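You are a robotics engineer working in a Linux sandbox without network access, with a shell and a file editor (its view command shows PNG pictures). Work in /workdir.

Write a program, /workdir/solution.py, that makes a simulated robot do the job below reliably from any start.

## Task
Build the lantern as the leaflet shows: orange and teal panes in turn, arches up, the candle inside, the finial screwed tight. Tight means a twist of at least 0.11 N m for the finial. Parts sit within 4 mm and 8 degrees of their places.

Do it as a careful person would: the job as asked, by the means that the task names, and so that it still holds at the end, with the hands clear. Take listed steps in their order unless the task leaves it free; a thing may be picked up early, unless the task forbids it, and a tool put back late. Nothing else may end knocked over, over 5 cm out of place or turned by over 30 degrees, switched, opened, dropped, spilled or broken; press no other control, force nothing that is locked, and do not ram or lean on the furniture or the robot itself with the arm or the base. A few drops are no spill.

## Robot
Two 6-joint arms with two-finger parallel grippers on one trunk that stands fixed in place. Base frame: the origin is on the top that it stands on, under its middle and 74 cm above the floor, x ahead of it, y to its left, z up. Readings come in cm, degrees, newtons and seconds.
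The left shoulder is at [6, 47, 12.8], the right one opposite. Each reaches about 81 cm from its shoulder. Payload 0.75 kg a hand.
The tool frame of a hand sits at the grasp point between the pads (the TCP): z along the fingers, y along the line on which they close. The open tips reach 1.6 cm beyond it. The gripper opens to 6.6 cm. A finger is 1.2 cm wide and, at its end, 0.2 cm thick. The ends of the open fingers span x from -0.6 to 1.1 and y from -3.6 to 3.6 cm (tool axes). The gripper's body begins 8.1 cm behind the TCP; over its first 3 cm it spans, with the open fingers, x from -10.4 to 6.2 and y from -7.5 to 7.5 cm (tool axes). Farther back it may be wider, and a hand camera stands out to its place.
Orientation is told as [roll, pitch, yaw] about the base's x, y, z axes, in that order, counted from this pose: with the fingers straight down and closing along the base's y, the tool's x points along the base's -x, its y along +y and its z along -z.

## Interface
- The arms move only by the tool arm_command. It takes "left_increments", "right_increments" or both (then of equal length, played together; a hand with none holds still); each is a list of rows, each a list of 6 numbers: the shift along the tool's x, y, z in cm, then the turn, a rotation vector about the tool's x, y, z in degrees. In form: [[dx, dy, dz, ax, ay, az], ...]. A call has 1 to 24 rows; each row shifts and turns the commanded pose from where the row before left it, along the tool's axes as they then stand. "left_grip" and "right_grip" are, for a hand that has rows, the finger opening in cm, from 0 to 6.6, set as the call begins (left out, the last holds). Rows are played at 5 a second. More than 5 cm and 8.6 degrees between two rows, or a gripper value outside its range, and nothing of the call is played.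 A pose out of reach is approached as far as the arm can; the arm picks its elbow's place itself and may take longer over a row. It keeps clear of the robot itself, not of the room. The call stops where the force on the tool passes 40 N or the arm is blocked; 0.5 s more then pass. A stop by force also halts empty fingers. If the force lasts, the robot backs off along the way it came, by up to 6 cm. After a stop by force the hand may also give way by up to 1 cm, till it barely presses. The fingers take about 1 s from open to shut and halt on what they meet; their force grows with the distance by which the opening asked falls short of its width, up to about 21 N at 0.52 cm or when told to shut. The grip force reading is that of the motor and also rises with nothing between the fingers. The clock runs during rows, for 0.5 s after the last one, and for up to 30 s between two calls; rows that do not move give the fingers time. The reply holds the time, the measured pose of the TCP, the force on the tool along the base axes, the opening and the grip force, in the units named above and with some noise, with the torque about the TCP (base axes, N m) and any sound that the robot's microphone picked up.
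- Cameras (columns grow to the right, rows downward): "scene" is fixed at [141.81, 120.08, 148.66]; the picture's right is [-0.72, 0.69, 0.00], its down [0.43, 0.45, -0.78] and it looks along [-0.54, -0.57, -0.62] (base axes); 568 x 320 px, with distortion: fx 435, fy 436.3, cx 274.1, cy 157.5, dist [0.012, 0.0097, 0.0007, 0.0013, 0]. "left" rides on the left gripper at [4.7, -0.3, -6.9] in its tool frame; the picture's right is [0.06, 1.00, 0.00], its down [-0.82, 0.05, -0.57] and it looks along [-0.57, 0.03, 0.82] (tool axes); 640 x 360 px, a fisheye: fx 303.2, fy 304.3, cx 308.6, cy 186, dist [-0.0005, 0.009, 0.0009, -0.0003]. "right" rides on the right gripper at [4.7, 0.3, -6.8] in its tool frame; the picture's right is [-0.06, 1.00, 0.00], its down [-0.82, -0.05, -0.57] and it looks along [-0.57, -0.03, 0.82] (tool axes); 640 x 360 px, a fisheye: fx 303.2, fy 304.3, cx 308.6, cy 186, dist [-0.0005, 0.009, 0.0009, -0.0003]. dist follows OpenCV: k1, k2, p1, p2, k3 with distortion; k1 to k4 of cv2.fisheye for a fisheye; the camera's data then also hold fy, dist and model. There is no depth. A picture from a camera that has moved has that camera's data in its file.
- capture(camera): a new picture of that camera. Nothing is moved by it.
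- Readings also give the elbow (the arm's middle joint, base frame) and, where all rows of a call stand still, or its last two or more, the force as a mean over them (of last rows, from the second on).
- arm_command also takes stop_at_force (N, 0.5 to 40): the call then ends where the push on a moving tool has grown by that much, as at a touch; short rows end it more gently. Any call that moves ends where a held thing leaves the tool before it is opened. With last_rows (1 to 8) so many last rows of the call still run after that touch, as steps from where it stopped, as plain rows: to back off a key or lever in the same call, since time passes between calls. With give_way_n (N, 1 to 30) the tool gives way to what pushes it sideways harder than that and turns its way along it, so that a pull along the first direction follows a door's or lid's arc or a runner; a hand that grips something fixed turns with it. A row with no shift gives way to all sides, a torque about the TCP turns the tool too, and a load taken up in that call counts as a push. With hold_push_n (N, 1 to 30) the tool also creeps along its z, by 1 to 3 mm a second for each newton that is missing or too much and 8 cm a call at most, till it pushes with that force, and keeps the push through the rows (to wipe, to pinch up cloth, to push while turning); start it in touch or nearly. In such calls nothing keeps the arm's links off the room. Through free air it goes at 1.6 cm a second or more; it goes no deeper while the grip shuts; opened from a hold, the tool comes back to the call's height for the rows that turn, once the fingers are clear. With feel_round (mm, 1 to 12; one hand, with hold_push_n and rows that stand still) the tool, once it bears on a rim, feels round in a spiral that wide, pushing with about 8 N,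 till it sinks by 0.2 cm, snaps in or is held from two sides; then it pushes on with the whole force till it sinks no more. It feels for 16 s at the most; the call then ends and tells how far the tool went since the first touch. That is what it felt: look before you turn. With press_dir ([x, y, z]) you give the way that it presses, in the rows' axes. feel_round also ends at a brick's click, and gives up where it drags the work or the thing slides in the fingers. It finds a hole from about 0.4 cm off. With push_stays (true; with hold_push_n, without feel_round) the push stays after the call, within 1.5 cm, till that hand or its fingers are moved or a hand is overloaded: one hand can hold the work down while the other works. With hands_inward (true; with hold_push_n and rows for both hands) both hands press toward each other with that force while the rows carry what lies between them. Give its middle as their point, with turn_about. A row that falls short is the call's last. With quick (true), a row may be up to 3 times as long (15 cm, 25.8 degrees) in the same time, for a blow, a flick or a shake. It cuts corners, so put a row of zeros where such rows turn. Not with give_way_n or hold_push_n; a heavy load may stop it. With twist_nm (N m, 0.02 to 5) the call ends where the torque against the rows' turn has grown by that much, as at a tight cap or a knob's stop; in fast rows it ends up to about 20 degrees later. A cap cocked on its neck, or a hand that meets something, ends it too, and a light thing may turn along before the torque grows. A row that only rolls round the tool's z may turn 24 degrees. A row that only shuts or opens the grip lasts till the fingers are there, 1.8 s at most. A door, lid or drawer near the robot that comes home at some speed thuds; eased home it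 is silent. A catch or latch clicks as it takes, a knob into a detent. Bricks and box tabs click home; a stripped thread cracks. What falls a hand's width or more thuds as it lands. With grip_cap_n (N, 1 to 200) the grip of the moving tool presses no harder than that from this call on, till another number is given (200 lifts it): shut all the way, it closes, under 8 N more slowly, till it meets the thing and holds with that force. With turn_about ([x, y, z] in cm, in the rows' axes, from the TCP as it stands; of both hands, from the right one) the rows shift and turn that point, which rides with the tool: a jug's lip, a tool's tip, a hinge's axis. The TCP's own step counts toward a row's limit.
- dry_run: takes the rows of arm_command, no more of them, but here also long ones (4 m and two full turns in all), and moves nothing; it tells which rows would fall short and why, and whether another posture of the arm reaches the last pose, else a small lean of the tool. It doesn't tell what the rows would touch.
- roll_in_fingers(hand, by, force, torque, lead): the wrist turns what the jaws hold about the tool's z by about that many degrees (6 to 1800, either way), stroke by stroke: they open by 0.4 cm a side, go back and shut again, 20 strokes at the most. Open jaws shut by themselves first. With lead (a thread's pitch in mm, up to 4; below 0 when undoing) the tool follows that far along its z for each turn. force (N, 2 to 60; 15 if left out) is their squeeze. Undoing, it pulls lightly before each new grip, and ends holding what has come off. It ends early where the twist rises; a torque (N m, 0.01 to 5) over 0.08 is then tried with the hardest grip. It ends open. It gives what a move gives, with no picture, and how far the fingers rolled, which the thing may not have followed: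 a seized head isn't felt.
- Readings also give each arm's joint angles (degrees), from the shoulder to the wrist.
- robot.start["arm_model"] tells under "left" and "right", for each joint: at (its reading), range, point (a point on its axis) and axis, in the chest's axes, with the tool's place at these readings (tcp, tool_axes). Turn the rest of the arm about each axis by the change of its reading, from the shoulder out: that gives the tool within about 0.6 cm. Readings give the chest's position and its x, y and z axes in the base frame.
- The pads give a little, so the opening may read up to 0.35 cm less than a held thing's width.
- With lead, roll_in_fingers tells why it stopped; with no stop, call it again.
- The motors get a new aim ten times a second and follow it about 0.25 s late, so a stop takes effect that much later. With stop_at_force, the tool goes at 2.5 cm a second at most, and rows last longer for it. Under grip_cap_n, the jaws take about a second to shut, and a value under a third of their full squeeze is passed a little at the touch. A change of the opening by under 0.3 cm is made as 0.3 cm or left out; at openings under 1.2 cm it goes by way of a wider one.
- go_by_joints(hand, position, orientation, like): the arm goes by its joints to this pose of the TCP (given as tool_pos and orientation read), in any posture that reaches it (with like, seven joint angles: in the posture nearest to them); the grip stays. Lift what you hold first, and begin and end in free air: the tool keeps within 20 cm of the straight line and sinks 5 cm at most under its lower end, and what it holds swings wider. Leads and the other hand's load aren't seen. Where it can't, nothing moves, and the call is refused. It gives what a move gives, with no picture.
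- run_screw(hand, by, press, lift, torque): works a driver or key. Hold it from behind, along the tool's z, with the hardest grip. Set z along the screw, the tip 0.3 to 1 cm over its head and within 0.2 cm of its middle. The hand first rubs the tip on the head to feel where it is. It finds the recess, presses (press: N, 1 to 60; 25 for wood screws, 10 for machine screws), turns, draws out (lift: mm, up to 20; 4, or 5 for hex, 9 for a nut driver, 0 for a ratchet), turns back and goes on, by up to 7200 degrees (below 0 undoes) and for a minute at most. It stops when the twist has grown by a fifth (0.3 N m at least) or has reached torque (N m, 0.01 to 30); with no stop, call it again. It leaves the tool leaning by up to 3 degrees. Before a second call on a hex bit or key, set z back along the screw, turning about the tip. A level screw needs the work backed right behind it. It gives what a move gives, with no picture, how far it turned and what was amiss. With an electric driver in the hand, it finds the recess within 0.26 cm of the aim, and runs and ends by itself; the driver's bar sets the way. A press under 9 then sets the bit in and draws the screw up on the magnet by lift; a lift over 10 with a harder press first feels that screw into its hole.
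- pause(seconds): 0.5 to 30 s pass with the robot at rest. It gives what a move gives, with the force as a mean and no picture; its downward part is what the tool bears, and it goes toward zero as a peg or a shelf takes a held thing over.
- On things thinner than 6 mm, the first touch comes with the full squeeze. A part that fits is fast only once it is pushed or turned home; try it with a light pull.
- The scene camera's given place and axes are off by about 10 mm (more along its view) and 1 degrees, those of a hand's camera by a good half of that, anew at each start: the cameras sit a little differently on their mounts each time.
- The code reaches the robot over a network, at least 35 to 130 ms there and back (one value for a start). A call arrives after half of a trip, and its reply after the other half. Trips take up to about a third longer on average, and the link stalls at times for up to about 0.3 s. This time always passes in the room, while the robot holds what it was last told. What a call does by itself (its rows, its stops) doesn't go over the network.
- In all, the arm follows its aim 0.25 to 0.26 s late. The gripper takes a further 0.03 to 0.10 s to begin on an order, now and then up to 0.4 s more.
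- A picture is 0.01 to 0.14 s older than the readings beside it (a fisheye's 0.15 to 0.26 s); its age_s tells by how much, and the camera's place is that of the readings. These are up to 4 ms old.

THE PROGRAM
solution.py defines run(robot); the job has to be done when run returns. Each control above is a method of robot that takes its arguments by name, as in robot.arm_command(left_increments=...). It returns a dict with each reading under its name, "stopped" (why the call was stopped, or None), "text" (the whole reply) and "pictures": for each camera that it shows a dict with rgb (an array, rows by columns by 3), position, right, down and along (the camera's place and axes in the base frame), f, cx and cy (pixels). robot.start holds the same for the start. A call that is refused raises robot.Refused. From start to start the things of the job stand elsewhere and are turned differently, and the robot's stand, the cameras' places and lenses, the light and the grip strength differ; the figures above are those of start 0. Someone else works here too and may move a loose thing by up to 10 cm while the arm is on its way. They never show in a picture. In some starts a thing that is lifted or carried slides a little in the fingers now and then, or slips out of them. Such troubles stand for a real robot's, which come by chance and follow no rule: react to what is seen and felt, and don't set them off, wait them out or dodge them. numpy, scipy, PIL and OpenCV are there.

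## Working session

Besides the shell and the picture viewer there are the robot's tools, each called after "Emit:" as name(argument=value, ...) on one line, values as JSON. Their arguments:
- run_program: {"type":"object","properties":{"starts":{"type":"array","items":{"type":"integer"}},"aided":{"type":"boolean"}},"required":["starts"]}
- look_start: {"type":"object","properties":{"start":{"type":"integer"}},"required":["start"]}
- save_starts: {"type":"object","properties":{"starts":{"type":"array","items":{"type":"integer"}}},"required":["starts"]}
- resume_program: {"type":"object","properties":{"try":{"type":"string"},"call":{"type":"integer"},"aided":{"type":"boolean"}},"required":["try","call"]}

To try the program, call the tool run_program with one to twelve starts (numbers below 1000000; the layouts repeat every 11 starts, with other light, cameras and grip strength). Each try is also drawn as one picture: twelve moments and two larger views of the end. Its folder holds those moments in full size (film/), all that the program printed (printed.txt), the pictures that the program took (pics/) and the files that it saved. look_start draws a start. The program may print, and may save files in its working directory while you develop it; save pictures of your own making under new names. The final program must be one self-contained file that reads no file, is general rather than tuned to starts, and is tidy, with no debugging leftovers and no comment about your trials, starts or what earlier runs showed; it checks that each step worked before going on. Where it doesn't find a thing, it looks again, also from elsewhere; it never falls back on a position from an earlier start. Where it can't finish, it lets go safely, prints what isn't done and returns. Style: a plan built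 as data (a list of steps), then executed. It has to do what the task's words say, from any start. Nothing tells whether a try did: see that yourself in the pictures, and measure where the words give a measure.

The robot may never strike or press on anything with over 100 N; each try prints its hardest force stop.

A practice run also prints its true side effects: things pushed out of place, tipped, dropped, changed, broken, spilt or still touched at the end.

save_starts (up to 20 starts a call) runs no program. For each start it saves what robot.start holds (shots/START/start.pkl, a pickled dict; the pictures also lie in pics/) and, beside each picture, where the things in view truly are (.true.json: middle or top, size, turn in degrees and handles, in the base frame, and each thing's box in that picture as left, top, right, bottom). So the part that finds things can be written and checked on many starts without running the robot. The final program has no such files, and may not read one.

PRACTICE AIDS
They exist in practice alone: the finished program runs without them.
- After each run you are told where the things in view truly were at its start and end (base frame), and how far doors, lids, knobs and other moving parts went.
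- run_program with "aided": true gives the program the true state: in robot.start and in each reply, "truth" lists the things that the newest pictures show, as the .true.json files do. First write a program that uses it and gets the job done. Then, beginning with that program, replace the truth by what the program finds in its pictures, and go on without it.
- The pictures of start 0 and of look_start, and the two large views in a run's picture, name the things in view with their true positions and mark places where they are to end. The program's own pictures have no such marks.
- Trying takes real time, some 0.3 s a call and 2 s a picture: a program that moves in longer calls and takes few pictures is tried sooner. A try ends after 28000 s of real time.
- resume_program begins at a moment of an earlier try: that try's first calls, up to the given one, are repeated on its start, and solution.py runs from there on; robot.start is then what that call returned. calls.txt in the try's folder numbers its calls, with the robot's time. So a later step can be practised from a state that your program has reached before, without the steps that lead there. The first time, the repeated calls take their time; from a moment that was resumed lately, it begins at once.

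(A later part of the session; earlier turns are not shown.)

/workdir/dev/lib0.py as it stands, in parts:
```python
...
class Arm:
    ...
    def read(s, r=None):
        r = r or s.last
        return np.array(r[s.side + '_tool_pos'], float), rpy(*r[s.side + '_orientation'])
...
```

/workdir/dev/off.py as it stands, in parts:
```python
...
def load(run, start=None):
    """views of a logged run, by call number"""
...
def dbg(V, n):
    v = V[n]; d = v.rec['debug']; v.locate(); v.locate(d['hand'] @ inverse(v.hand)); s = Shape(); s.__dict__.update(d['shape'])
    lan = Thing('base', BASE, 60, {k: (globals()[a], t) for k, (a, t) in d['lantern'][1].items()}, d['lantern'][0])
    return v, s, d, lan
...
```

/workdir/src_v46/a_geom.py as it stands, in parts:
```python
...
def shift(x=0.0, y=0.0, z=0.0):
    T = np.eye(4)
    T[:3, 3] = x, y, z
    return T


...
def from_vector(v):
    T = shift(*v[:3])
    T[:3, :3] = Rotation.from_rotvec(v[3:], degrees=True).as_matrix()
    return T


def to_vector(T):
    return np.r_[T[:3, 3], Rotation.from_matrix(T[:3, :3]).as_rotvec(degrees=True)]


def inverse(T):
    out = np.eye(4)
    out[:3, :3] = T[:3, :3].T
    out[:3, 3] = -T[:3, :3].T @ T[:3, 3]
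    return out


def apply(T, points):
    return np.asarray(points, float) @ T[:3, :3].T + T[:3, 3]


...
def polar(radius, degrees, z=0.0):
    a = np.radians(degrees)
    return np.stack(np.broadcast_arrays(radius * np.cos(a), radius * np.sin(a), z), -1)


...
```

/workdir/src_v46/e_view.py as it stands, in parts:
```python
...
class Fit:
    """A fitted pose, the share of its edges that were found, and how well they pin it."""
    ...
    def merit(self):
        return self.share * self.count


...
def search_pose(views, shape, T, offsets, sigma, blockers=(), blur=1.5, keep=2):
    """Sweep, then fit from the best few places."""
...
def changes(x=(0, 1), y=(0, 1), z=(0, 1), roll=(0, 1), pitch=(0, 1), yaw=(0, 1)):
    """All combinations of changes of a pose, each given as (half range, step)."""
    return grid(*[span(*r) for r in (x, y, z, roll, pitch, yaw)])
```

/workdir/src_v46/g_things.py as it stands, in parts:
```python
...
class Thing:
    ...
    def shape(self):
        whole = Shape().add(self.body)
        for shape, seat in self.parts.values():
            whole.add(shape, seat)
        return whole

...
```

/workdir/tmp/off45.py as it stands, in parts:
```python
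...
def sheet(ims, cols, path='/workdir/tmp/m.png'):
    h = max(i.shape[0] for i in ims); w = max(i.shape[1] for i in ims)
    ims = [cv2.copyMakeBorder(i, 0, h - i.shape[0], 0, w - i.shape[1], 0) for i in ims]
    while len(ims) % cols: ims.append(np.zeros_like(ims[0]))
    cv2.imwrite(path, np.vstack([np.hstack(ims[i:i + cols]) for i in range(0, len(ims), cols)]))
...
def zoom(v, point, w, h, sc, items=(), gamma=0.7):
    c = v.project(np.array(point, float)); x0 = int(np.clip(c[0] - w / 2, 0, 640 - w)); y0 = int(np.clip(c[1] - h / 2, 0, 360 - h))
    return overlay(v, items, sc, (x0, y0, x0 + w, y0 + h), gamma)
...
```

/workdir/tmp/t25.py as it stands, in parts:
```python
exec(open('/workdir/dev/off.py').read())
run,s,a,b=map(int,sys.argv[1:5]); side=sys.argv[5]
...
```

```bash
cd /workdir && cat src/a_geom.py src/a_dev.py; cat dev/main.py dev/off.py dev/inject.py dev/build.sh; ls runs | tail -14
```

```text
import heapq
import re
from contextlib import suppress
from dataclasses import dataclass, replace
from itertools import product

import cv2
import numpy as np
from scipy.optimize import least_squares
from scipy.spatial import ConvexHull
from scipy.spatial.transform import Rotation

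# ----------------------------------------------------------------------------
# Poses: 4 x 4 matrices, centimetres and degrees
# ----------------------------------------------------------------------------


class Trouble(Exception):
    """A step did not work."""


class Blocked(Trouble):
    """An arm has met something on its way."""


class Dropped(Trouble):
    """A part has left the fingers and is not where it belongs."""

    def __init__(self, load):
        super().__init__("the %s has left the hand and is not in its place" % load.kind.name)
        self.load = load


def turn(axis, degrees):
    c, s = np.cos(np.radians(degrees)), np.sin(np.radians(degrees))
    i, j = (axis + 1) % 3, (axis + 2) % 3
    T = np.eye(4)
    T[i, i], T[i, j], T[j, i], T[j, j] = c, -s, s, c
    return T


def shift(x=0.0, y=0.0, z=0.0):
    T = np.eye(4)
    T[:3, 3] = x, y, z
    return T


def upright(x, y, z=0.0, yaw=0.0):
    return shift(x, y, z) @ turn(2, yaw)


DOWN = turn(1, 180)


def hand_pose(x, y, z, yaw=0.0, pitch=0.0):
    """Fingers down; at yaw 0 the hand's camera looks towards +x."""
    return upright(x, y, z, yaw) @ turn(1, pitch) @ DOWN


def from_vector(v):
    T = shift(*v[:3])
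    T[:3, :3] = Rotation.from_rotvec(v[3:], degrees=True).as_matrix()
    return T


def to_vector(T):
    return np.r_[T[:3, 3], Rotation.from_matrix(T[:3, :3]).as_rotvec(degrees=True)]


def inverse(T):
    out = np.eye(4)
    out[:3, :3] = T[:3, :3].T
    out[:3, 3] = -T[:3, :3].T @ T[:3, 3]
    return out


def apply(T, points):
    return np.asarray(points, float) @ T[:3, :3].T + T[:3, 3]


def yaw_of(T):
    return np.degrees(np.arctan2(T[1, 0] - T[0, 1], T[0, 0] + T[1, 1]))


def wrap(angle, period=360.0):
    return (angle + period / 2) % period - period / 2


def polar(radius, degrees, z=0.0):
    a = np.radians(degrees)
    return np.stack(np.broadcast_arrays(radius * np.cos(a), radius * np.sin(a), z), -1)


def unit(v):
    return v / (np.linalg.norm(v, axis=-1, keepdims=True) + 1e-12)


def grid(*axes):
    return np.stack(np.meshgrid(*axes, indexing="ij"), -1).reshape(-1, len(axes))


def span(half, step):
    n = int(round(half / step))
    return np.arange(-n, n + 1) * step


note_why = []
NOTES = []
def note(*words): NOTES.append(' '.join(str(w) for w in words))
def vnote(*words): pass
def vdebug(*a): pass
def tilt_of(T): return np.degrees(np.arccos(np.clip(T[2, 2], -1, 1)))
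def main(robot):
    b = Builder(robot); go_on(b, 0)
def go_on(b, first):
    CUR[1:] = [b]
    for k, (name, step, args) in list(enumerate(PLAN))[first:]:
        note('--', name)
        try: b.perform(step, args)
        except Trouble: note(traceback.format_exc()); b.give_up(); raise
        b.step = k; save(b, name)
    print('DONE', [n for n in NOTES if 'TROUBLE' in n or 'STOPPED' in n and 'torque' not in n])
import os
if os.path.exists('/workdir/tmp/m.png'): os.remove('/workdir/tmp/m.png')
import glob, pickle, copy, json, sys, os
for _f in sorted(glob.glob('/workdir/src/[a-y]_*.py')): exec(compile(open(_f).read(), _f, 'exec'))
def note(*a): print(*a)
np.set_printoptions(suppress=True, precision=3, linewidth=160)
class FakeRobot:
    def __init__(s, start): s.start = start
def shots(n): return pickle.load(open('/workdir/shots/%d/start.pkl' % n, 'rb'))
def old_views(run, start):
    rb = FakeRobot(shots(start)); arms = {s: Arm(rb, s) for s in ('left', 'right')}; V = {}
    for n, r in pickle.load(open('/workdir/runs/%s/log.pkl' % run, 'rb')):
        side = list(r['pictures'])[0]; arms[side].take(r['move']); V[n] = View(r['pictures'][side], arms[side]); V[n].truth = r.get('truth')
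    return arms, V
def overlay(v, items, sc=2, crop=None, gamma=0.7, blockers=None):
    im = cv2.resize(np.clip(255 * (v.rgb[:, :, ::-1] / 255.) ** gamma, 0, 255).astype(np.uint8), None, fx=sc, fy=sc, interpolation=cv2.INTER_CUBIC)
    allp = []
    for (shape, T), col in zip(items, [(0, 255, 0), (255, 0, 255), (255, 255, 0), (0, 0, 255)] * 9):
        E = v.visible(shape, T, blockers or []); uv = v.project(apply(T, E[:, :3])); allp.append(uv)
        for u in uv: cv2.circle(im, tuple(int(x) for x in ((u + .5) * sc - .5) * 16), 13, col, -1, cv2.LINE_AA, 4)
    if crop is not None:
        if len(crop) == 2:
            c = (np.vstack(allp).min(0) + np.vstack(allp).max(0)) / 2 if len(np.vstack(allp)) else np.array([320, 180])
            x0 = int(np.clip(c[0] - crop[0] / 2, 0, 640 - crop[0])); y0 = int(np.clip(c[1] - crop[1] / 2, 0, 360 - crop[1])); crop = (x0, y0, x0 + crop[0], y0 + crop[1])
        im = im[int(crop[1] * sc):int(crop[1] * sc) + int((crop[3] - crop[1]) * sc), int(crop[0] * sc):int(crop[0] * sc) + int((crop[2] - crop[0]) * sc)]
    return im
def sheet(ims, cols, path='/workdir/tmp/m.png'):
    h = max(i.shape[0] for i in ims); w = max(i.shape[1] for i in ims)
    ims = [cv2.copyMakeBorder(i, 0, h - i.shape[0], 0, w - i.shape[1], 0) for i in ims]
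    while len(ims) % cols: ims.append(np.zeros_like(ims[0]))
    cv2.imwrite(path, np.vstack([np.hstack(ims[i:i + cols]) for i in range(0, len(ims), cols)]))
def cal_views():
    arms, V = old_views('005_start4', 4)
    for s, (e, eye) in pickle.load(open('/workdir/tmp/cal4.pkl', 'rb')).items(): arms[s].errors, arms[s].eye = e, eye
    for v in V.values(): v.locate()
    return arms, V
def zoom(v, point, w, h, sc, items=(), gamma=0.7):
    c = v.project(np.array(point, float)); x0 = int(np.clip(c[0] - w / 2, 0, 640 - w)); y0 = int(np.clip(c[1] - h / 2, 0, 360 - h))
    return overlay(v, items, sc, (x0, y0, x0 + w, y0 + h), gamma)
def load(run, start=None):
    """views of a logged run, by call number"""
    run = glob.glob('/workdir/runs/%03d_start%s' % (run, '*' if start is None else start))[0]; L = pickle.load(open(run + '/log.pkl', 'rb')); rb = FakeRobot(shots(0))
    if L.get('start') and 'arm_model' in L['start'] and L['start']['pictures']: rb = FakeRobot(L['start'])
    L['dir'] = run
    caps = [c[0] for c in L['calls'] if c[1] == 'capture']; allf = sorted(glob.glob(run + '/pics/*.png'), key=lambda f: int(os.path.basename(f).split('_')[0]))
    files = dict(zip(caps, allf[len(allf) - len(caps):]))
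    class VS(dict):
        def __missing__(s, n):
            r = recs[n]; a = Arm(rb, r['side']); a.q, a.width, a.errors, a.eye = r['q'], r['width'], r['errors'], r['eye']
            if 'shoulder' in r: a.shoulder = r['shoulder']
            v = View(dict(r['pic'], rgb=cv2.imread(files[n] if n in files else '%s/pics/000_%s.png' % (run, r['side']))[:, :, ::-1].copy()), a); v.rec = r; s[n] = v
            return v
    recs = {r['n']: r for r in L['views']}; V = VS(); V.ns = sorted(recs); V.recs = recs
    return L, V
def fitted(v, last=True):
    F = [f for f in v.rec['fits'] if f[0] in globals()]
    best = {}
    for f in F: best[f[0], tuple(np.round((v.camera @ f[1])[:2, 3] / 2.5))] = f
    return [(globals()[f[0]], v.camera @ f[1]) for f in best.values()]
def show(V, ns, cols=2, sc=1.25, crop=None, fits=True):
    ims = []
    for n in ns:
        im = overlay(V[n], fitted(V[n]) if fits else [], sc, crop).copy()
        cv2.putText(im, '%d ' % n + ' '.join('%s %.2f' % (f[0], f[2]) for f in V[n].rec['fits'][-3:]), (3, 14), 0, 0.45, (0, 255, 255), 1); ims.append(im)
    sheet(ims, cols)

def replay(run, start):
    """fresh arms and views (sharing the arms) of a logged run"""
    L, V = load(run, start); b = Builder(FakeRobot(L['start'])); arms = {a.side: a for a in b.arms}; out = []
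    for r in L['views']:
        a = arms[r['side']]; a.q, a.width = r['q'], r['width']
        rgb = V[r['n']].rgb if r['n'] else cv2.imread('%s/pics/000_%s.png' % (L['dir'], r['side']))[:, :, ::-1].copy()
        v = View(dict(r['pic'], rgb=rgb), a); v.rec = r; out.append(v)
    tr = {}
    for r in L['views']:
        for t in r['truth'] or []: tr[t['name'], round(t['centre'][0]), round(t['centre'][1])] = t
    return b, out, list(tr.values())
def held_poses(L, V, kindname='PANE'):
    pass

def dbg(V, n):
    v = V[n]; d = v.rec['debug']; v.locate(); v.locate(d['hand'] @ inverse(v.hand)); s = Shape(); s.__dict__.update(d['shape'])
    lan = Thing('base', BASE, 60, {k: (globals()[a], t) for k, (a, t) in d['lantern'][1].items()}, d['lantern'][0])
    return v, s, d, lan
def showd(V, ns, cols=3, sc=2, crop=(260, 250), lantern=False):
    ims = []
    for n in ns:
        v, s, d, lan = dbg(V, n)
        im = overlay(v, [(s, d['pose'])] + [(lan.shape(), lan.pose)] * lantern, sc, crop, blockers=v.fingers + ([] if lantern else d['blockers'])).copy()
        cv2.putText(im, '%d %.2f' % (n, d['share']), (3, 14), 0, 0.5, (0, 255, 255), 1); ims.append(im)
    sheet(ims, cols)

def partpose(V, n):
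    """view, fitted pose of the held part, its prior pose"""
    v, s, d, lan = dbg(V, n); nxt = [m for m in V.ns if m >= n - 1 and V.recs[m].get('load')][0]; held = V.recs[nxt]['load'][1]
    return v, d, lan
# fault injection (dev only): open the fingers on purpose to practise the recovery
INJ = {'the candle': 1.0, 'post 1': 14, 'post 2': 'home', 'post 4': 5, 'orange pane 1': 14, 'teal pane 1': 4, 'the roof': 3}
_insert = Hands.insert
def insert(self, arm, seat):
    step = [n for n in NOTES if '--' in n[:6]][-1].split('-- ')[1]
    h = INJ.pop(step, None)
    if h is None: return _insert(self, arm, seat)
    load = arm.load; self.watch(arm, seat)
    if h == 'home': arm.move(shift(z=0.8) @ arm.pose)
    else:
        spots = grid(np.arange(2, 31), -arm.sign * np.arange(8, 42), [1.0]); spots = spots[np.hypot(*(spots - arm.shoulder)[:, :2].T) > 25]
        T = load.origin @ inverse(load.held)
        poses = [shift(*(s - load.origin[:3, 3])[:2], h) @ T for s in spots]
        ok = np.array([arm.joints_for(P) is not None and arm.joints_for(arm.raised(P, 24)) is not None for P in poses])
        room = Obstacles(self.solids()).gaps(spots) * ok
        note('  INJECT', spots[room.argmax()], room.max())
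        arm.travel(poses[room.argmax()], self.clearance(arm))
    arm.grip(min(load.kind.opening + 1, 6.6)); arm.play([arm.aim] * 5); arm.move(arm.raised(arm.pose, arm.pose[2, 3] + load.kind.hover + 2)); arm.grip(0)
Hands.insert = insert
#!/bin/bash
cd /workdir; cat src/a_geom.py src/a_dev.py src/[b-y]_*.py dev/log.py dev/main.py $1 > solution.py; python -c "import ast;ast.parse(open('solution.py').read())"
046_start279
046_start280
047_start281
047_start282
047_start283
047_start284
047_start285
047_start289
048_start288
048_start291
048_start292
048_start295
048_start296
048_start300
```

```bash
cd /workdir && grep -n "tight" runs/04*/notes.txt | awk '{print $(NF-1)}' | sort | uniq -c; grep -n -A60 " tight" runs/048_start291/notes.txt | cut -c1-150 | head -70
```

```text
     34 7
514:735  tight 7 -60.0
515-739  sight base 0.52 102 [ 0.31 -0.23  0.58 -1.03 -2.44 -1.67]
516-740  anchor 0.58 419 [ 0.37 -0.24  0.21 -0.75 -1.23  0.34]
517-740  check 0.24 48 [-0.02 -0.05  1.61 -0.28  0.    0.  ]
518-740  check 0.28 22 [ 0.03 -0.07 -0.66  0.15  0.05 -0.  ]
519-745  watch 1471.46 [28. 10. 18.] 118
520-746  anchor 0.49 350 [ 0.13 -0.25  0.4  -0.9   0.16 -0.6 ]
521-746  check 0.25 28 [-0.09 -0.03  0.49 -0.03 -0.1  -0.  ]
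522-751  watch 1471.46 [ 32. -10.  20.] 104
523-752  anchor 0.58 426 [ 0.16 -0.11 -0.08 -0.68 -0.78  0.43]
524-752  check 0.25 29 [ 0.04 -0.09  1.52  0.3   0.28 -0.  ]
525-756  watch 1471.46 [14. 14. 18.] 118
526-757  anchor 0.5 370 [ 0.13 -0.22 -0.08 -0.52 -0.12  0.87]
527-757  check 0.26 29 [ 0.04  0.09  0.64 -0.36 -0.13 -0.01]
528-760  watch 1406.49 [ 14. -16.  23.] 104
529-761  anchor 0.54 410 [ 0.23 -0.2  -0.05 -0.54 -1.   -0.26]
530-761  check 0.81 91 [ 0.11  0.18  0.37 -0.89 -0.57  0.  ]
531-== state 762 the finial t=1392
532-762-- straighten the roof
533-765  watch 7.68 [26. 11. 16.] 121
534-766  anchor 0.7 390 [ 0.12 -0.16  0.43 -0.63  0.68 -0.42]
535-766  roof 0.42 146 [-0.81  0.1   0.33 -0.34 -1.68  0.12]
536-768  watch 7.68 [ 28. -14.  18.] 108
537-769  anchor 0.79 411 [ 0.1  -0.3   0.19 -0.55 -0.79  0.03]
538-769  roof 0.41 132 [-0.26  0.33  0.27 -0.73 -1.65  3.41]
539-769  error [-0.51  0.04  1.76] [-0.19 -0.47]
540-773  top 0.32 106 [-0.64  0.13  0.33 -0.38  0.76 -0.92]
541-777  watch 7.68 [26. 11. 16.] 121
542-778  anchor 0.72 416 [ 0.13 -0.2   0.4  -0.78  0.58 -0.34]
543-778  roof 0.42 147 [-0.91  0.08  0.31 -0.37 -1.97  0.35]
544-781  watch 7.68 [ 28. -14.  18.] 108
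545-782  anchor 0.77 398 [ 0.11 -0.31  0.22 -0.4  -0.82 -0.01]
546-782  roof 0.43 146 [-0.33  0.13  0.21 -0.82 -2.38 -1.17]
547-782  error [-0.49 -0.03 -0.41] [-0.13 -0.48]
548-786  top 0.35 114 [-0.54  0.21  0.39 -0.23  0.15  0.62]
549-790  watch 7.68 [26. 11. 16.] 121
550-791  anchor 0.7 397 [ 0.12 -0.19  0.43 -0.77  0.61 -0.38]
551-791  roof 0.44 153 [-0.94  0.12  0.33 -0.28 -1.6   0.36]
552-794  watch 7.68 [ 28. -14.  18.] 108
553-795  anchor 0.75 388 [ 0.11 -0.36  0.2  -0.51 -0.89 -0.06]
554-795  roof 0.43 144 [-0.31  0.14  0.21 -0.78 -2.18 -1.49]
555-795  error [-0.48 -0.02 -0.56] [-0.14 -0.46]
556-799  top 0.38 123 [-0.61  0.16  0.39 -0.43  0.4   1.74]
557-803  watch 7.68 [26. 11. 16.] 121
558-804  anchor 0.68 390 [ 0.11 -0.16  0.47 -0.7   0.6  -0.44]
559-804  roof 0.47 164 [-0.92  0.11  0.32 -0.3  -1.63  0.59]
560-807  watch 7.68 [ 28. -14.  18.] 108
561-808  anchor 0.75 391 [ 0.1  -0.31  0.12 -0.59 -0.64 -0.03]
562-808  roof 0.47 154 [-0.45  0.24  0.29 -1.2  -1.64  4.29]
563-808  error [-0.63  0.04  2.44] [-0.23 -0.58]
564-812  top 0.31 107 [ 0.14  0.16  0.15 -0.07 -0.59 -2.2 ]
565-813  TROUBLE the roof does not sit straight
566-816  watch 7.68 [26. 11. 16.] 121
567-817  anchor 0.7 404 [ 0.14 -0.17  0.43 -0.68  0.55 -0.46]
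568-817  roof 0.45 156 [-0.72  0.1   0.28 -0.31 -2.53  0.05]
569-820  watch 7.68 [ 28. -14.  18.] 108
570-821  anchor 0.76 392 [ 0.12 -0.29  0.15 -0.54 -0.79 -0.19]
571-821  roof 0.49 160 [-0.51  0.2   0.28 -0.52 -2.26  6.41]
572-821  error [-0.6   0.08  3.23] [-0.26 -0.55]
573-825  top 0.32 109 [ 0.16  0.14  0.23 -0.43 -0.66 -3.11]
574-829  watch 7.68 [26. 11. 16.] 121
```

```bash
cd /workdir && cat dev/log.py | head -70; python dev/stats.py 'sight finial' '04*' | tail -5
```

```text
# ---- development harness ----
import pickle, copy, traceback, time
np.set_printoptions(suppress=True, precision=2, linewidth=170)
LOG = dict(calls=[], views=[], states=[])
class Proxy:
    def __init__(s, robot, first=0): s._r, s.n, s.last = robot, first, robot.start; s.start, s.Refused = robot.start, robot.Refused
    def __getattr__(s, name):
        def call(**kw):
            r = getattr(s._r, name)(**kw); s.n += 1
            LOG['calls'].append((s.n, name, kw, {k: v for k, v in r.items() if k != 'pictures'}))
            s.last = r
            if r.get('stopped'): note('  STOPPED', r['stopped'])
            odd = [l for l in r['text'].split('\n') if l and not l.startswith(('left_', 'right_', 'time', 'chest', 'truth', 'left joints', 'right joints'))]
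            if odd and name != 'capture': LOG.setdefault('odd', []).append((s.n, odd))
            return r
        return call
_init, _fit = View.__init__, fit_pose
def _init2(self, picture, arm):
    _init(self, picture, arm)
    self.rec = dict(n=getattr(arm.robot, 'n', 0), side=arm.side, q=self.q, width=self.width, errors=arm.errors.copy(), eye=arm.eye.copy(), fits=[], shoulder=arm.shoulder,
                    pic={k: v for k, v in picture.items() if k != 'rgb'}, truth=getattr(arm.robot, 'last', {}).get('truth'))
    self.rec['load'] = arm.load and (arm.load.kind.name, arm.load.held.copy())
    LOG['views'].append(self.rec)
def fit_pose(views, shape, T, *a, **k):
    f = _fit(views, shape, T, *a, **k)
    name = [n for n, s in globals().items() if s is shape]
    for v in views: v.rec['fits'].append((name[0] if name else None, inverse(v.camera) @ f.pose, f.share, f.count))
    return f
View.__init__ = _init2
def dump(): pickle.dump(LOG, open('log.pkl', 'wb')); open('notes.txt', 'w').write('\n'.join(NOTES) + '\n')
def note(*words): NOTES.append(('%d' % CUR[0].n) + ' '.join(str(w) for w in words))
CUR = []; EMPTY = Shape()
vnote = note
def vdebug(views, shape, T, fit, blockers):
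  for view in views: view.rec['debug'] = dict(hand=view.hand, shape=dict(shape.__dict__), T=T, pose=fit.pose, share=fit.share, blockers=[b.astype(np.float32) for b in blockers], lantern=(CUR[1].base.pose, {k: ([n for n, g in globals().items() if g is s][0], t) for k, (s, t) in CUR[1].base.parts.items()}))
def _plain(o, memo):
    if isinstance(o, (Arm, Thing, Builder)):
        if id(o) not in memo:
            memo[id(o)] = d = {'__cls': type(o).__name__}; d.update({k: _plain(v, memo) for k, v in o.__dict__.items()})
        return memo[id(o)]
    if isinstance(o, Proxy): return '__robot'
    if isinstance(o, (Shape, Kind)): return '__g' + ([n for n, g in globals().items() if g is o] + ['EMPTY'])[0]
    if isinstance(o, (list, tuple)): return type(o)(_plain(x, memo) for x in o)
    if isinstance(o, dict): return {k: _plain(v, memo) for k, v in o.items() if k != 'pictures'}
    if isinstance(o, View): return None
    return o
def _rich(o, memo, robot):
    if isinstance(o, dict) and '__cls' in o:
        if id(o) not in memo:
            c = globals()[o['__cls']]; memo[id(o)] = x = c.__new__(c); x.__dict__.update({k: _rich(v, memo, robot) for k, v in o.items() if k != '__cls'})
        return memo[id(o)]
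    if isinstance(o, str) and o == '__robot': return robot
    if isinstance(o, str) and o.startswith('__g'): return globals()[o[3:]]
    if isinstance(o, (list, tuple)): return type(o)(_rich(x, memo, robot) for x in o)
    if isinstance(o, dict): return {k: _rich(v, memo, robot) for k, v in o.items()}
    return o
def save(b, tag):
    LOG['states'].append((b.robot.n, tag, pickle.dumps(_plain(b, {})))); NOTES.append('== state %d %s t=%.0f' % (b.robot.n, tag, max(a.reply['time'] for a in b.arms)))
def restore(robot, run, n, start='*'):
    import glob
    S = pickle.load(open(glob.glob('/workdir/runs/%03d_start%s/log.pkl' % (run, start))[0], 'rb'))['states']; robot.n = n
    return _rich(pickle.loads([s for s in S if s[0] == n][-1][2]), {}, robot)
def truth(b, name, near=99):
    return [(t['centre'], t['yaw'], t['tilt'], t['foot_top_z']) for t in b.robot.last.get('truth', []) if name in t['name'] and abs(t['centre'][1]) < near]
def extra(arm): return [l for l in arm.reply['text'].split('\n') if not l.startswith(('left_', 'right_', 'time', 'chest', 'left joints', 'right joints'))]
def run(robot):
    robot = Proxy(robot); CUR[:] = [robot]; LOG['start'] = dict(robot.start, pictures={k: {a: c for a, c in p.items() if a != 'rgb'} for k, p in robot.start['pictures'].items()})
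    try: main(robot)
finial sight finial          n= 67 min0 0.10 med [ 0.03 -0.06  0.02  0.08 -0.16  0.  ] maxdev [1.89 1.94 0.51 0.82 0.61 0.  ]
```

```bash
cd /workdir && grep -h "  roof " runs/04[2-7]*/notes.txt runs/048_start29[256]/notes.txt runs/048_start300/notes.txt | tr -d '[]' | awk '{printf "%s/%s/%s/%s ", $3,$7,$8,$9} END {print ""}' | cut -c1-2500; echo; grep -h "  top " runs/04[2-7]*/notes.txt runs/048_start29[256]/notes.txt runs/048_start300/notes.txt | tr -d '[]' | awk '{printf "%s ", $3} END {print ""}'; grep -h "sight finial" runs/04[2-7]*/notes.txt | awk '{printf "%s ", $4} END {print ""}'
```

```text
0.67/0.06/-0.83/0.23 0.69/0.03/0.08/0.7 0.58/-0.11/-0.53/0.15 0.72/-0.14/0.08/0.09 0.62/0.23/-0.26/0.83 0.67/0.04/0.53/-0.33 0.63/-0.07/0.03/0.28 0.59/-0.05/-0.03/-0.45 0.58/0.15/-0.28/1.1 0.68/0.1/0.94/0.34 0.67/-0.12/-0.15/0.2 0.74/-0.18/0.28/-0.15 0.67/0.08/-0.52/1.01 0.7/0.03/0.71/0.03 0.65/-0.12/-0.14/0.38 0.68/-0.18/0.26/-0.12 0.71/0.12/-0.94/0.39 0.68/0.06/1.06/0.54 0.72/-0.11/-0.58/-0.14 0.71/-0.1/0.44/0.17 0.69/0.12/-1.1/0.05 0.71/0.13/0.32/0.52 0.69/-0.11/-0.34/-0.31 0.63/-0.2/-0.2/-0.22 0.66/0.15/-1.25/0.1 0.66/0.05/0.09/0.61 0.59/-0.09/-0.37/0.14 0.74/-0.13/-0.05/-0.01 0.69/0.24/-0.52/-0.35 0.65/0.15/0.7/0.2 0.66/0.26/-0.84/-0.4 0.71/-0.02/0.07/-0.18 0.57/0.15/-1./0.32 0.7/0.07/0.32/0.48 0.6/-0.08/-0.32/0.2 0.69/-0.12/0.24/-0.14 0.69/0.17/-0.63/0.52 0.65/0.08/0.51/0.31 0.7/-0.1/-0.16/0.07 0.61/-0.19/-0.04/-0.33 0.58/0.11/-1.25/0.02 0.61/0.11/0.35/0.74 0.63/-0.08/-0.46/0.15 0.65/-0.17/0.4/-0.05 0.67/0.12/-0.31/1.14 0.71/0.04/0.62/0.11 0.7/-0.14/-0.09/0.41 0.67/-0.17/-0.09/-0.11 0.62/0.1/-0.86/0.39 0.74/0.06/0.53/0.34 0.7/-0.14/-0.26/-0.16 0.73/-0.17/-0.01/-0.23 0.6/-0.07/-0.2/0.37 0.73/0.05/0.43/-0.26 0.63/-0.14/-0.32/0.24 0.72/-0.09/0.25/-0.1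 0.59/0.18/-0.6/0.91 0.69/0.1/0.57/0.28 0.63/-0.14/-0.31/-0.16 0.62/-0.14/0.24/-0.06 0.66/0.03/-0.71/0.32 0.71/0.06/0.68/0.53 0.66/-0.08/-0.21/0.29 0.68/-0.14/0.22/0.04 0.63/0.15/-0.34/0.1 0.64/0.16/0.61/0.36 0.66/-0.16/-0.13/-0.12 0.65/-0.1/0.33/-0.12 0.67/0.12/-0.44/-0.19 0.64/0.06/0.69/0.62 0.62/0.12/-0.41/-0.33 0.64/0.07/0.64/0.56 0.62/-0.07/0.09/-0.39 0.66/-0.13/-0.11/0.01 0.69/0.15/-1.34/-0.13 0.69/0.1/-0.32/0.66 0.61/-0.1/-0.37/0.32 0.69/-0.11/0.16/0.17 0.63/0.09/-0.38/0.04 0.68/0.06/0.9/0.36 0.69/-0.16/-0.15/-0.31 0.7/-0.1/0.35/-0.09 0.53/0.1/-0.19/0.75 0.67/0.04/0.84/0.08 0.58/-0.05/0.07/0.03 0.7/-0.15/0.11/-0.1 0.63/0.09/-0.39/0.62 0.61/0.03/0.22/0.14 0.64/-0./-0.14/0.28 0.61/-0.11/-0.17/-0.03 0.64/-0.09/-0.5/0.19 0.61/-0.05/-0.08/-0.1 0.64/0.12/-1.21/-0.1 0.72/0.1/1./0.31 0.66/-0.14/-0.57/-0.14 0.71/-0.05/0.09/-0.24 

0.8 0.76 0.78 0.83 0.79 0.77 0.68 0.75 0.7 0.78 0.79 0.82 0.83 0.82 0.82 0.76 0.77 0.73 0.74 0.76 0.73 0.82 0.82 0.75 
0.85 0.9 0.85 0.82 0.87 0.89 0.83 0.88 0.88 0.93 0.77 0.88 0.84 0.83 0.82 0.9 0.92 0.77 0.89 0.84 0.86 0.83 0.85 0.79 0.89 0.84 0.89 0.81 
```

```bash
cd /workdir && cat > tmp/t40.py <<'EOF'
exec(open('/workdir/dev/off.py').read())
import time
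def roof_search(view, shape, seat):
    fits = []
    for tilt, up in [((0,0),0)] + [(tuple(polar(4.3, a)[:2]), 0.5) for a in range(0,360,45)] + [((0,0),1.0)]:
        T = seat @ from_vector([0,0,up,*tilt,0])
        offsets = changes((0.9, 0.15), (0.9, 0.15), (0.3, 0.3), yaw=(24, 4))
        f = search_pose([view], shape, T, offsets, [0.4, 0.4, 0.3, 1.5, 1.5, 6], keep=1)
        fits.append(f)
    return fits
for run, start, ns in [(48,291,[766,769,778,782,817,821])]:
    L, V = load(run, start)
    for n in ns:
        v, s, d, lan = dbg(V, n); t=time.time()
        fits = roof_search(v, s, d['T'])
        fits.sort(key=lambda f:-f.merit())
        print(n, round(time.time()-t,1))
        for f in fits[:3]: print('   ', round(f.share,2), f.count, to_vector(inverse(d['T'])@f.pose).round(2))
EOF
python tmp/t40.py
```

```text
766 2.0
    0.59 183 [-0.69  0.11  0.27 -0.75 -5.5  -0.32]
    0.59 182 [-0.65  0.1   0.27 -0.72 -5.69 -0.32]
    0.46 163 [-0.98  0.14  0.37 -0.91 -3.19 -0.54]
769 1.7
    0.63 210 [ 0.03  0.48  0.25 -0.08 -4.86 -0.6 ]
    0.62 207 [ 0.03  0.46  0.25 -0.21 -4.89 -0.66]
    0.6 201 [-0.05  0.35  0.27 -0.65 -4.7  -0.6 ]
778 1.6
    0.58 180 [-0.67  0.1   0.27 -0.6  -5.42 -0.38]
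    0.48 166 [-0.99  0.1   0.31 -0.48 -2.72  0.43]
    0.45 146 [-0.69 -0.19  0.3  -2.42 -4.76  4.84]
782 1.6
    0.67 224 [ 0.09  0.54  0.21 -0.19 -4.93 -0.65]
    0.67 223 [ 0.1   0.6   0.2   0.05 -4.81 -0.5 ]
    0.62 210 [-0.07  0.33  0.26 -0.92 -4.59 -0.7 ]
817 1.6
    0.58 180 [-0.61  0.11  0.25 -0.65 -5.75 -0.44]
    0.49 162 [-0.83  0.13  0.27 -0.38 -3.86  0.13]
    0.47 149 [-0.75  0.43  0.31  1.46 -4.95 -2.64]
821 1.8
    0.68 228 [ 0.    0.44  0.29 -0.19 -4.77 -0.43]
    0.66 219 [ 0.05  0.5   0.29  0.07 -4.8  -0.39]
    0.63 212 [-0.06  0.37  0.29 -0.52 -4.61 -0.35]
```

```bash
cd /workdir && cat >> tmp/t40.py <<'EOF'
L, V = load(48,291)
for n in (766,769):
  for t in V.recs[n]['truth']:
    if any(k in t['name'] for k in ('roof','base','finial','post')) : print(n, t['name'], t['centre'], t['yaw'], t['tilt'], t['foot_top_z'])
ims=[]
for n in (766,769):
    v, s, d, lan = dbg(V, n)
    f = max(roof_search(v, s, d['T']), key=Fit.merit)
    print('seat', to_vector(d['T']).round(2), 'roof', to_vector(f.pose).round(2), apply(f.pose,[0,0,4.05]))
    ims.append(zoom(v, apply(d['T'],[0,0,-1]), 330, 280, 2, [(s, f.pose),(lan.shape(), lan.pose)][:1]))
sheet(ims,2)
EOF
sed -i 's/\[766,769,778,782,817,821\]/[]/' tmp/t40.py; python tmp/t40.py
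```

```text
766 lantern base [17.2, -1.4, 1.3] -108.0 0 [0.0, 2.6]
766 lantern post [12.9, 3.6, 7.3] 12.0 1 [0.9, 13.6]
766 lantern post [10.9, -2.7, 7.3] 72.0 0 [0.9, 13.6]
766 lantern post [15.2, -7.6, 7.3] 12.0 1 [0.9, 13.6]
766 lantern post [19.2, 4.8, 7.3] -48.0 0 [0.9, 13.6]
766 lantern post [23.6, 0.1, 7.3] -108.0 1 [0.9, 13.6]
766 lantern post [21.6, -6.2, 7.3] -168.0 0 [0.9, 13.6]
766 lantern roof [16.9, -1.9, 17.3] -49.0 5 [12.3, 22.2]
766 finial [16.8, -2.3, 22.4] 60.0 5 [20.4, 24.4]
769 lantern base [17.2, -1.4, 1.3] -108.0 0 [0.0, 2.6]
769 lantern post [12.9, 3.6, 7.3] 12.0 1 [0.9, 13.6]
769 lantern post [10.9, -2.7, 7.3] 72.0 0 [0.9, 13.6]
769 lantern post [15.2, -7.6, 7.3] 12.0 1 [0.9, 13.6]
769 lantern post [19.2, 4.8, 7.3] -48.0 0 [0.9, 13.6]
769 lantern post [23.6, 0.1, 7.3] -108.0 1 [0.9, 13.6]
769 lantern post [21.6, -6.2, 7.3] -168.0 0 [0.9, 13.6]
769 lantern roof [16.9, -1.9, 17.3] -49.0 5 [12.3, 22.2]
769 finial [16.8, -2.3, 22.4] 60.0 5 [20.4, 24.4]
seat [17.3  -1.15 12.64  0.31  0.74 71.68] roof [16.99 -1.77 12.92  3.1  -4.5  71.28] [16.866 -2.11  16.95 ]
seat [17.3  -1.15 12.64  0.31  0.74 71.68] roof [16.86 -0.97 12.89  3.28 -3.52 71.02] [16.799 -1.282 16.93 ]
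```

View /workdir/tmp/m.png

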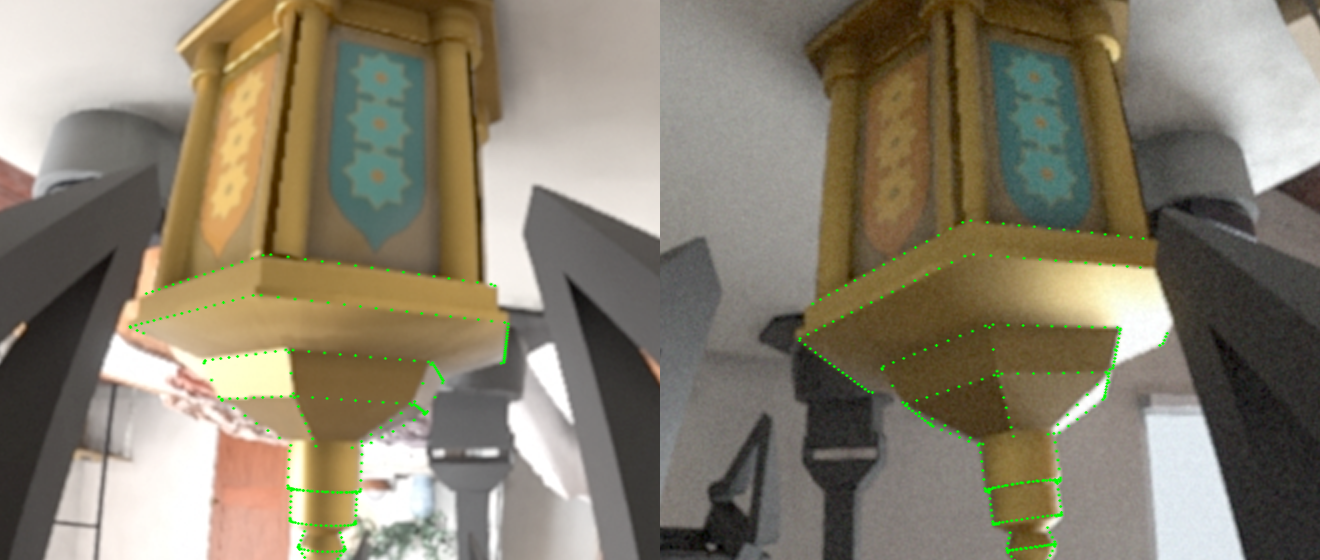

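```bash
cd /workdir && cat > tmp/t41.py <<'EOF'
import glob,re,numpy as np
for f in sorted(glob.glob('/workdir/runs/04[2-8]*/notes.txt')):
    T=open(f).read().split('\n')
    w=[l.split()[-1] for l in T if re.match(r'\d+  stroke',l)]
    i=[k for k,l in enumerate(T) if '  tight' in l]
    if not i: continue
    i=i[0]; j=max(k for k in range(i) if '  stroke' in T[k])
    tw=[float(l.split()[-1]) for l in T[j:i] if re.match(r'\d+    ',l)]
    ang=[float(l.split()[-2]) for l in T[j:i] if re.match(r'\d+    ',l)]
    idle=[l.split()[2] for l in T[j:i] if 'rises' in l]
    e=[l for l in T[i:] if '  error' in l]
    m=np.convolve(tw,np.ones(3)/3,'valid'); drop=(np.maximum.accumulate(m)-m).max()
    print(f.split('/')[-2][-8:], ' '.join(x[2:] for x in w), 'n',len(tw),'span %.0f'%abs(ang[-1]-ang[0]),'idle',idle[-1],'drop %.2f'%drop, e[0].split('error')[1].split(']')[0] if e else '')
EOF
python tmp/t41.py
```

```text
start263 59 57 5 59 47 57 57 n 15 span 10 idle 0.03 drop 0.03  [ 0.05 -0.02 -5.33
start264 57 51 62 46 51 6 6 n 18 span 12 idle 0.04 drop 0.02  [ 0.11 -0.   -5.87
start265 6 58 44 6 46 6 58 n 21 span 15 idle 0.04 drop 0.02  [ 0.17  0.07 -7.28
start266 58 45 6 53 62 57 55 n 11 span 7 idle 0.03 drop 0.00  [ 0.08 -0.02 -5.9 
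start267 61 46 57 61 57 57 46 n 7 span 4 idle 0.03 drop 0.00  [ 0.05  0.03 -5.82
start268 6 43 55 45 49 6 55 n 16 span 11 idle 0.04 drop 0.02  [ 0.04  0.06 -6.57
start274 62 58 61 45 61 54 59 n 24 span 17 idle 0.05 drop 0.01  [ 0.07  0.07 -6.33
start278 59 59 5 59 5 5 59 n 21 span 27 idle 0.03 drop 0.13  [ 0.03 -0.06 -5.73
start271 45 57 57 45 59 54 45 n 21 span 15 idle 0.04 drop 0.01  [ 0.09  0.05 -6.04
start275 53 62 6 53 57 62 53 n 16 span 11 idle 0.04 drop 0.02  [ 0.08  0.01 -6.91
start276 59 55 45 59 48 59 59 n 21 span 15 idle 0.05 drop 0.01  [ 0.04  0.11 -6.91
start277 62 57 59 62 54 59 62 n 22 span 16 idle 0.03 drop 0.02  [ 0.08 -0.01 -6.02
start279 6 49 58 49 6 6 58 n 9 span 6 idle 0.05 drop 0.00  [ 0.08 -0.04 -5.54
start280 62 48 62 57 62 6 57 n 8 span 5 idle 0.04 drop 0.00  [-0.26 -0.02 -0.08
start281 57 45 6 45 6 57 54 n 20 span 14 idle 0.04 drop 0.01  [ 0.09 -0.01 -6.  
start282 59 56 58 59 45 59 48 n 23 span 17 idle 0.04 drop 0.02  [ 0.04  0.01 -5.84
start283 62 42 6 6 6 53 57 n 10 span 6 idle 0.04 drop 0.00  [ 0.1   0.04 -6.82
start284 58 6 48 55 6 6 5 n 22 span 16 idle 0.04 drop 0.01  [ 0.09  0.01 -6.88
start285 6 43 6 57 6 58 46 n 25 span 18 idle 0.05 drop 0.04  [ 0.05  0.1  -7.18
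start289 56 6 46 5 6 44 6 n 21 span 15 idle 0.04 drop 0.01  [ 0.01 -0.06 -5.37
start291 59 55 59 63 55 59 59 n 30 span 22 idle 0.04 drop 0.13  [-0.51  0.04  1.76
start292 5 49 6 46 56 5 6 n 14 span 10 idle 0.04 drop 0.01  [ 0.07 -0.05 -5.77
start295 59 59 44 55 59 52 59 n 24 span 18 idle 0.04 drop 0.02  [ 0.05 -0.03 -5.23
start296 59 48 57 59 43 59 59 n 18 span 29 idle 0.04 drop 0.05  [-0.06 -0.07 -0.65
start300 6 45 58 6 58 6 6 n 20 span 14 idle 0.03 drop 0.01  [ 0.1   0.01 -6.85
```

```bash
cd /workdir && cat > tmp/t42.py <<'EOF'
import pickle,glob,sys
for r in ['048_start291','046_start280','048_start296','045_start278','047_start285','047_start281']:
    L=pickle.load(open('/workdir/runs/%s/log.pkl'%r,'rb'))
    st={s[1]:s[0] for s in L['states']}
    out=[]
    for v in L['views']:
        if v['n']>=st['the roof']-8:
            t=[t for t in v['truth'] or [] if 'roof' in t['name']]; b=[t for t in v['truth'] or [] if 'base' in t['name']]; f=[t for t in v['truth'] or [] if 'finial' in t['name']]
            if t and b:
                s='%.0f/%.0f/%d'%(t[0]['yaw'],b[0]['yaw'],t[0]['tilt'])
                if not out or out[-1][1]!=s: out.append((v['n'],s))
    print(r,st['the roof'],st['the finial'],out)
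EOF
python tmp/t42.py; for r in 048_start291 048_start296 046_start280; do echo $r; awk '/stroke 6/{f=1} f&&/tight/{print; exit} f{printf "%s ", ($2=="rises")? "R"$3"@"$4":"$5 : $NF}' runs/$r/notes.txt; done
```

```text
048_start291 586 762 [(579, '-48/-108/0'), (739, '-49/-108/5')]
046_start280 572 703 [(565, '-51/-111/0'), (701, '-52/-111/0')]
048_start296 577 712 [(570, '105/45/0'), (709, '104/44/0')]
045_start278 721 879 [(716, '-39/-99/0'), (744, '-38/-99/0'), (856, '-45/-99/0'), (906, '-39/-99/0')]
047_start285 570 717 [(563, '110/50/0'), (714, '102/50/0'), (743, '110/50/0')]
047_start281 764 893 [(756, '40/100/0'), (890, '33/100/0'), (920, '38/100/0')]
048_start291
2.59 one R0.04@83.5:0.01 0.03 0.13 0.12 0.09 0.09 0.08 0.18 0.16 0.17 0.15 0.15 0.17 0.17 0.17 0.19 0.18 0.2 -0.01 0.12 0.06 0.08 0.19 0.16 0.2 0.21 0.25 0.19 0.2 0.22 0.27 735  tight 7 -60.0
048_start296
2.59 R0.04@-74.7:0.13 0.07 0.02 0.05 0.05 0.0 -0.01 0.0 0.1 0.1 one R0.04@-49.7:0.01 0.08 0.09 0.13 0.19 0.22 0.22 0.23 0.2 0.26 705  tight 7 -43.0
046_start280
2.57 one R0.04@57.2:-0.04 0.11 0.15 0.2 0.21 0.24 0.21 0.2 0.25 697  tight 7 -51.0
```

```bash
cd /workdir
cat > tmp/t43.py <<'EOF'
exec(open('/workdir/dev/off.py').read())
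PERCHES = [shift(z=1.0), *(from_vector([0, 0, 0.45, *polar(4.5, a)]) for a in range(0, 360, 45))]
import re
for d in sorted(glob.glob('/workdir/runs/04[678]_start*')):
    run, start = int(d.split('/')[-1][:3]), int(d.split('start')[1])
    ns=[int(l.split()[0]) for l in open(d+'/notes.txt') if re.match(r'\d+  roof ',l)][:2]
    L,V=load(run,start); out=[]
    for n in ns:
        v,s,g,lan=dbg(V,n); seat=g['T']; sigma=[0.4, 0.4, 0.3, 1, 1, 6]
        fit = search_pose([v], s, seat, changes((0.6, 0.15), (0.6, 0.15), (0.3, 0.15), yaw=(24, 2)), sigma, keep=3)
        offsets = changes((0.9, 0.15), (0.9, 0.15), (0.3, 0.3), yaw=(30, 3))
        p = max((search_pose([v], s, seat @ perch, offsets, sigma, keep=1) for perch in PERCHES), key=Fit.merit)
        m=to_vector(inverse(seat)@p.pose)
        out.append('%.2f | %.2f ratio %.2f z %.2f tilt %.1f'%(fit.share,p.share,p.merit()/fit.merit(),m[2],np.hypot(*m[3:5])))
    print(start,'   '.join(out))
EOF
python tmp/t43.py
```

```text
271 0.57 | 0.59 ratio 1.05 z 0.10 tilt 0.8   0.70 | 0.65 ratio 0.86 z 0.08 tilt 1.6
275 0.69 | 0.68 ratio 0.98 z 0.17 tilt 0.9   0.65 | 0.68 ratio 1.05 z 0.06 tilt 0.1
276 0.58 | 0.56 ratio 0.93 z 0.12 tilt 1.8   0.61 | 0.61 ratio 0.99 z 0.14 tilt 1.3
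277 0.67 | 0.65 ratio 0.93 z 0.13 tilt 1.5   0.71 | 0.69 ratio 0.92 z 0.05 tilt 1.1
279 0.62 | 0.57 ratio 0.85 z 0.16 tilt 2.7   0.74 | 0.61 ratio 0.68 z 0.13 tilt 2.0
280 0.60 | 0.53 ratio 0.80 z 0.02 tilt 2.4   0.73 | 0.75 ratio 1.04 z 0.04 tilt 1.3
281 0.59 | 0.58 ratio 0.98 z 0.18 tilt 1.5   0.69 | 0.70 ratio 1.03 z 0.11 tilt 1.0
282 0.66 | 0.66 ratio 1.00 z 0.04 tilt 1.2   0.71 | 0.71 ratio 0.99 z 0.07 tilt 1.3
283 0.63 | 0.62 ratio 0.95 z 0.14 tilt 0.5   0.64 | 0.60 ratio 0.88 z 0.20 tilt 2.1
284 0.67 | 0.65 ratio 0.94 z 0.13 tilt 0.9   0.64 | 0.61 ratio 0.91 z 0.10 tilt 1.9
285 0.69 | 0.69 ratio 1.02 z 0.16 tilt 1.4   0.69 | 0.69 ratio 1.02 z 0.11 tilt 0.9
289 0.63 | 0.62 ratio 0.98 z 0.11 tilt 1.2   0.68 | 0.71 ratio 1.10 z 0.06 tilt 1.6
288 
291 0.42 | 0.60 ratio 1.80 z 0.27 tilt 5.7   0.41 | 0.63 ratio 2.45 z 0.24 tilt 5.0
292 0.53 | 0.50 ratio 0.90 z 0.12 tilt 1.4   0.67 | 0.66 ratio 0.97 z 0.04 tilt 1.3
295 0.63 | 0.62 ratio 1.02 z 0.11 tilt 1.5   0.61 | 0.55 ratio 0.85 z 0.01 tilt 0.8
296 0.64 | 0.63 ratio 0.97 z -0.05 tilt 1.3   0.61 | 0.60 ratio 0.95 z -0.05 tilt 0.9
300 0.64 | 0.64 ratio 0.99 z 0.11 tilt 2.1   0.72 | 0.72 ratio 1.00 z 0.09 tilt 1.6
```

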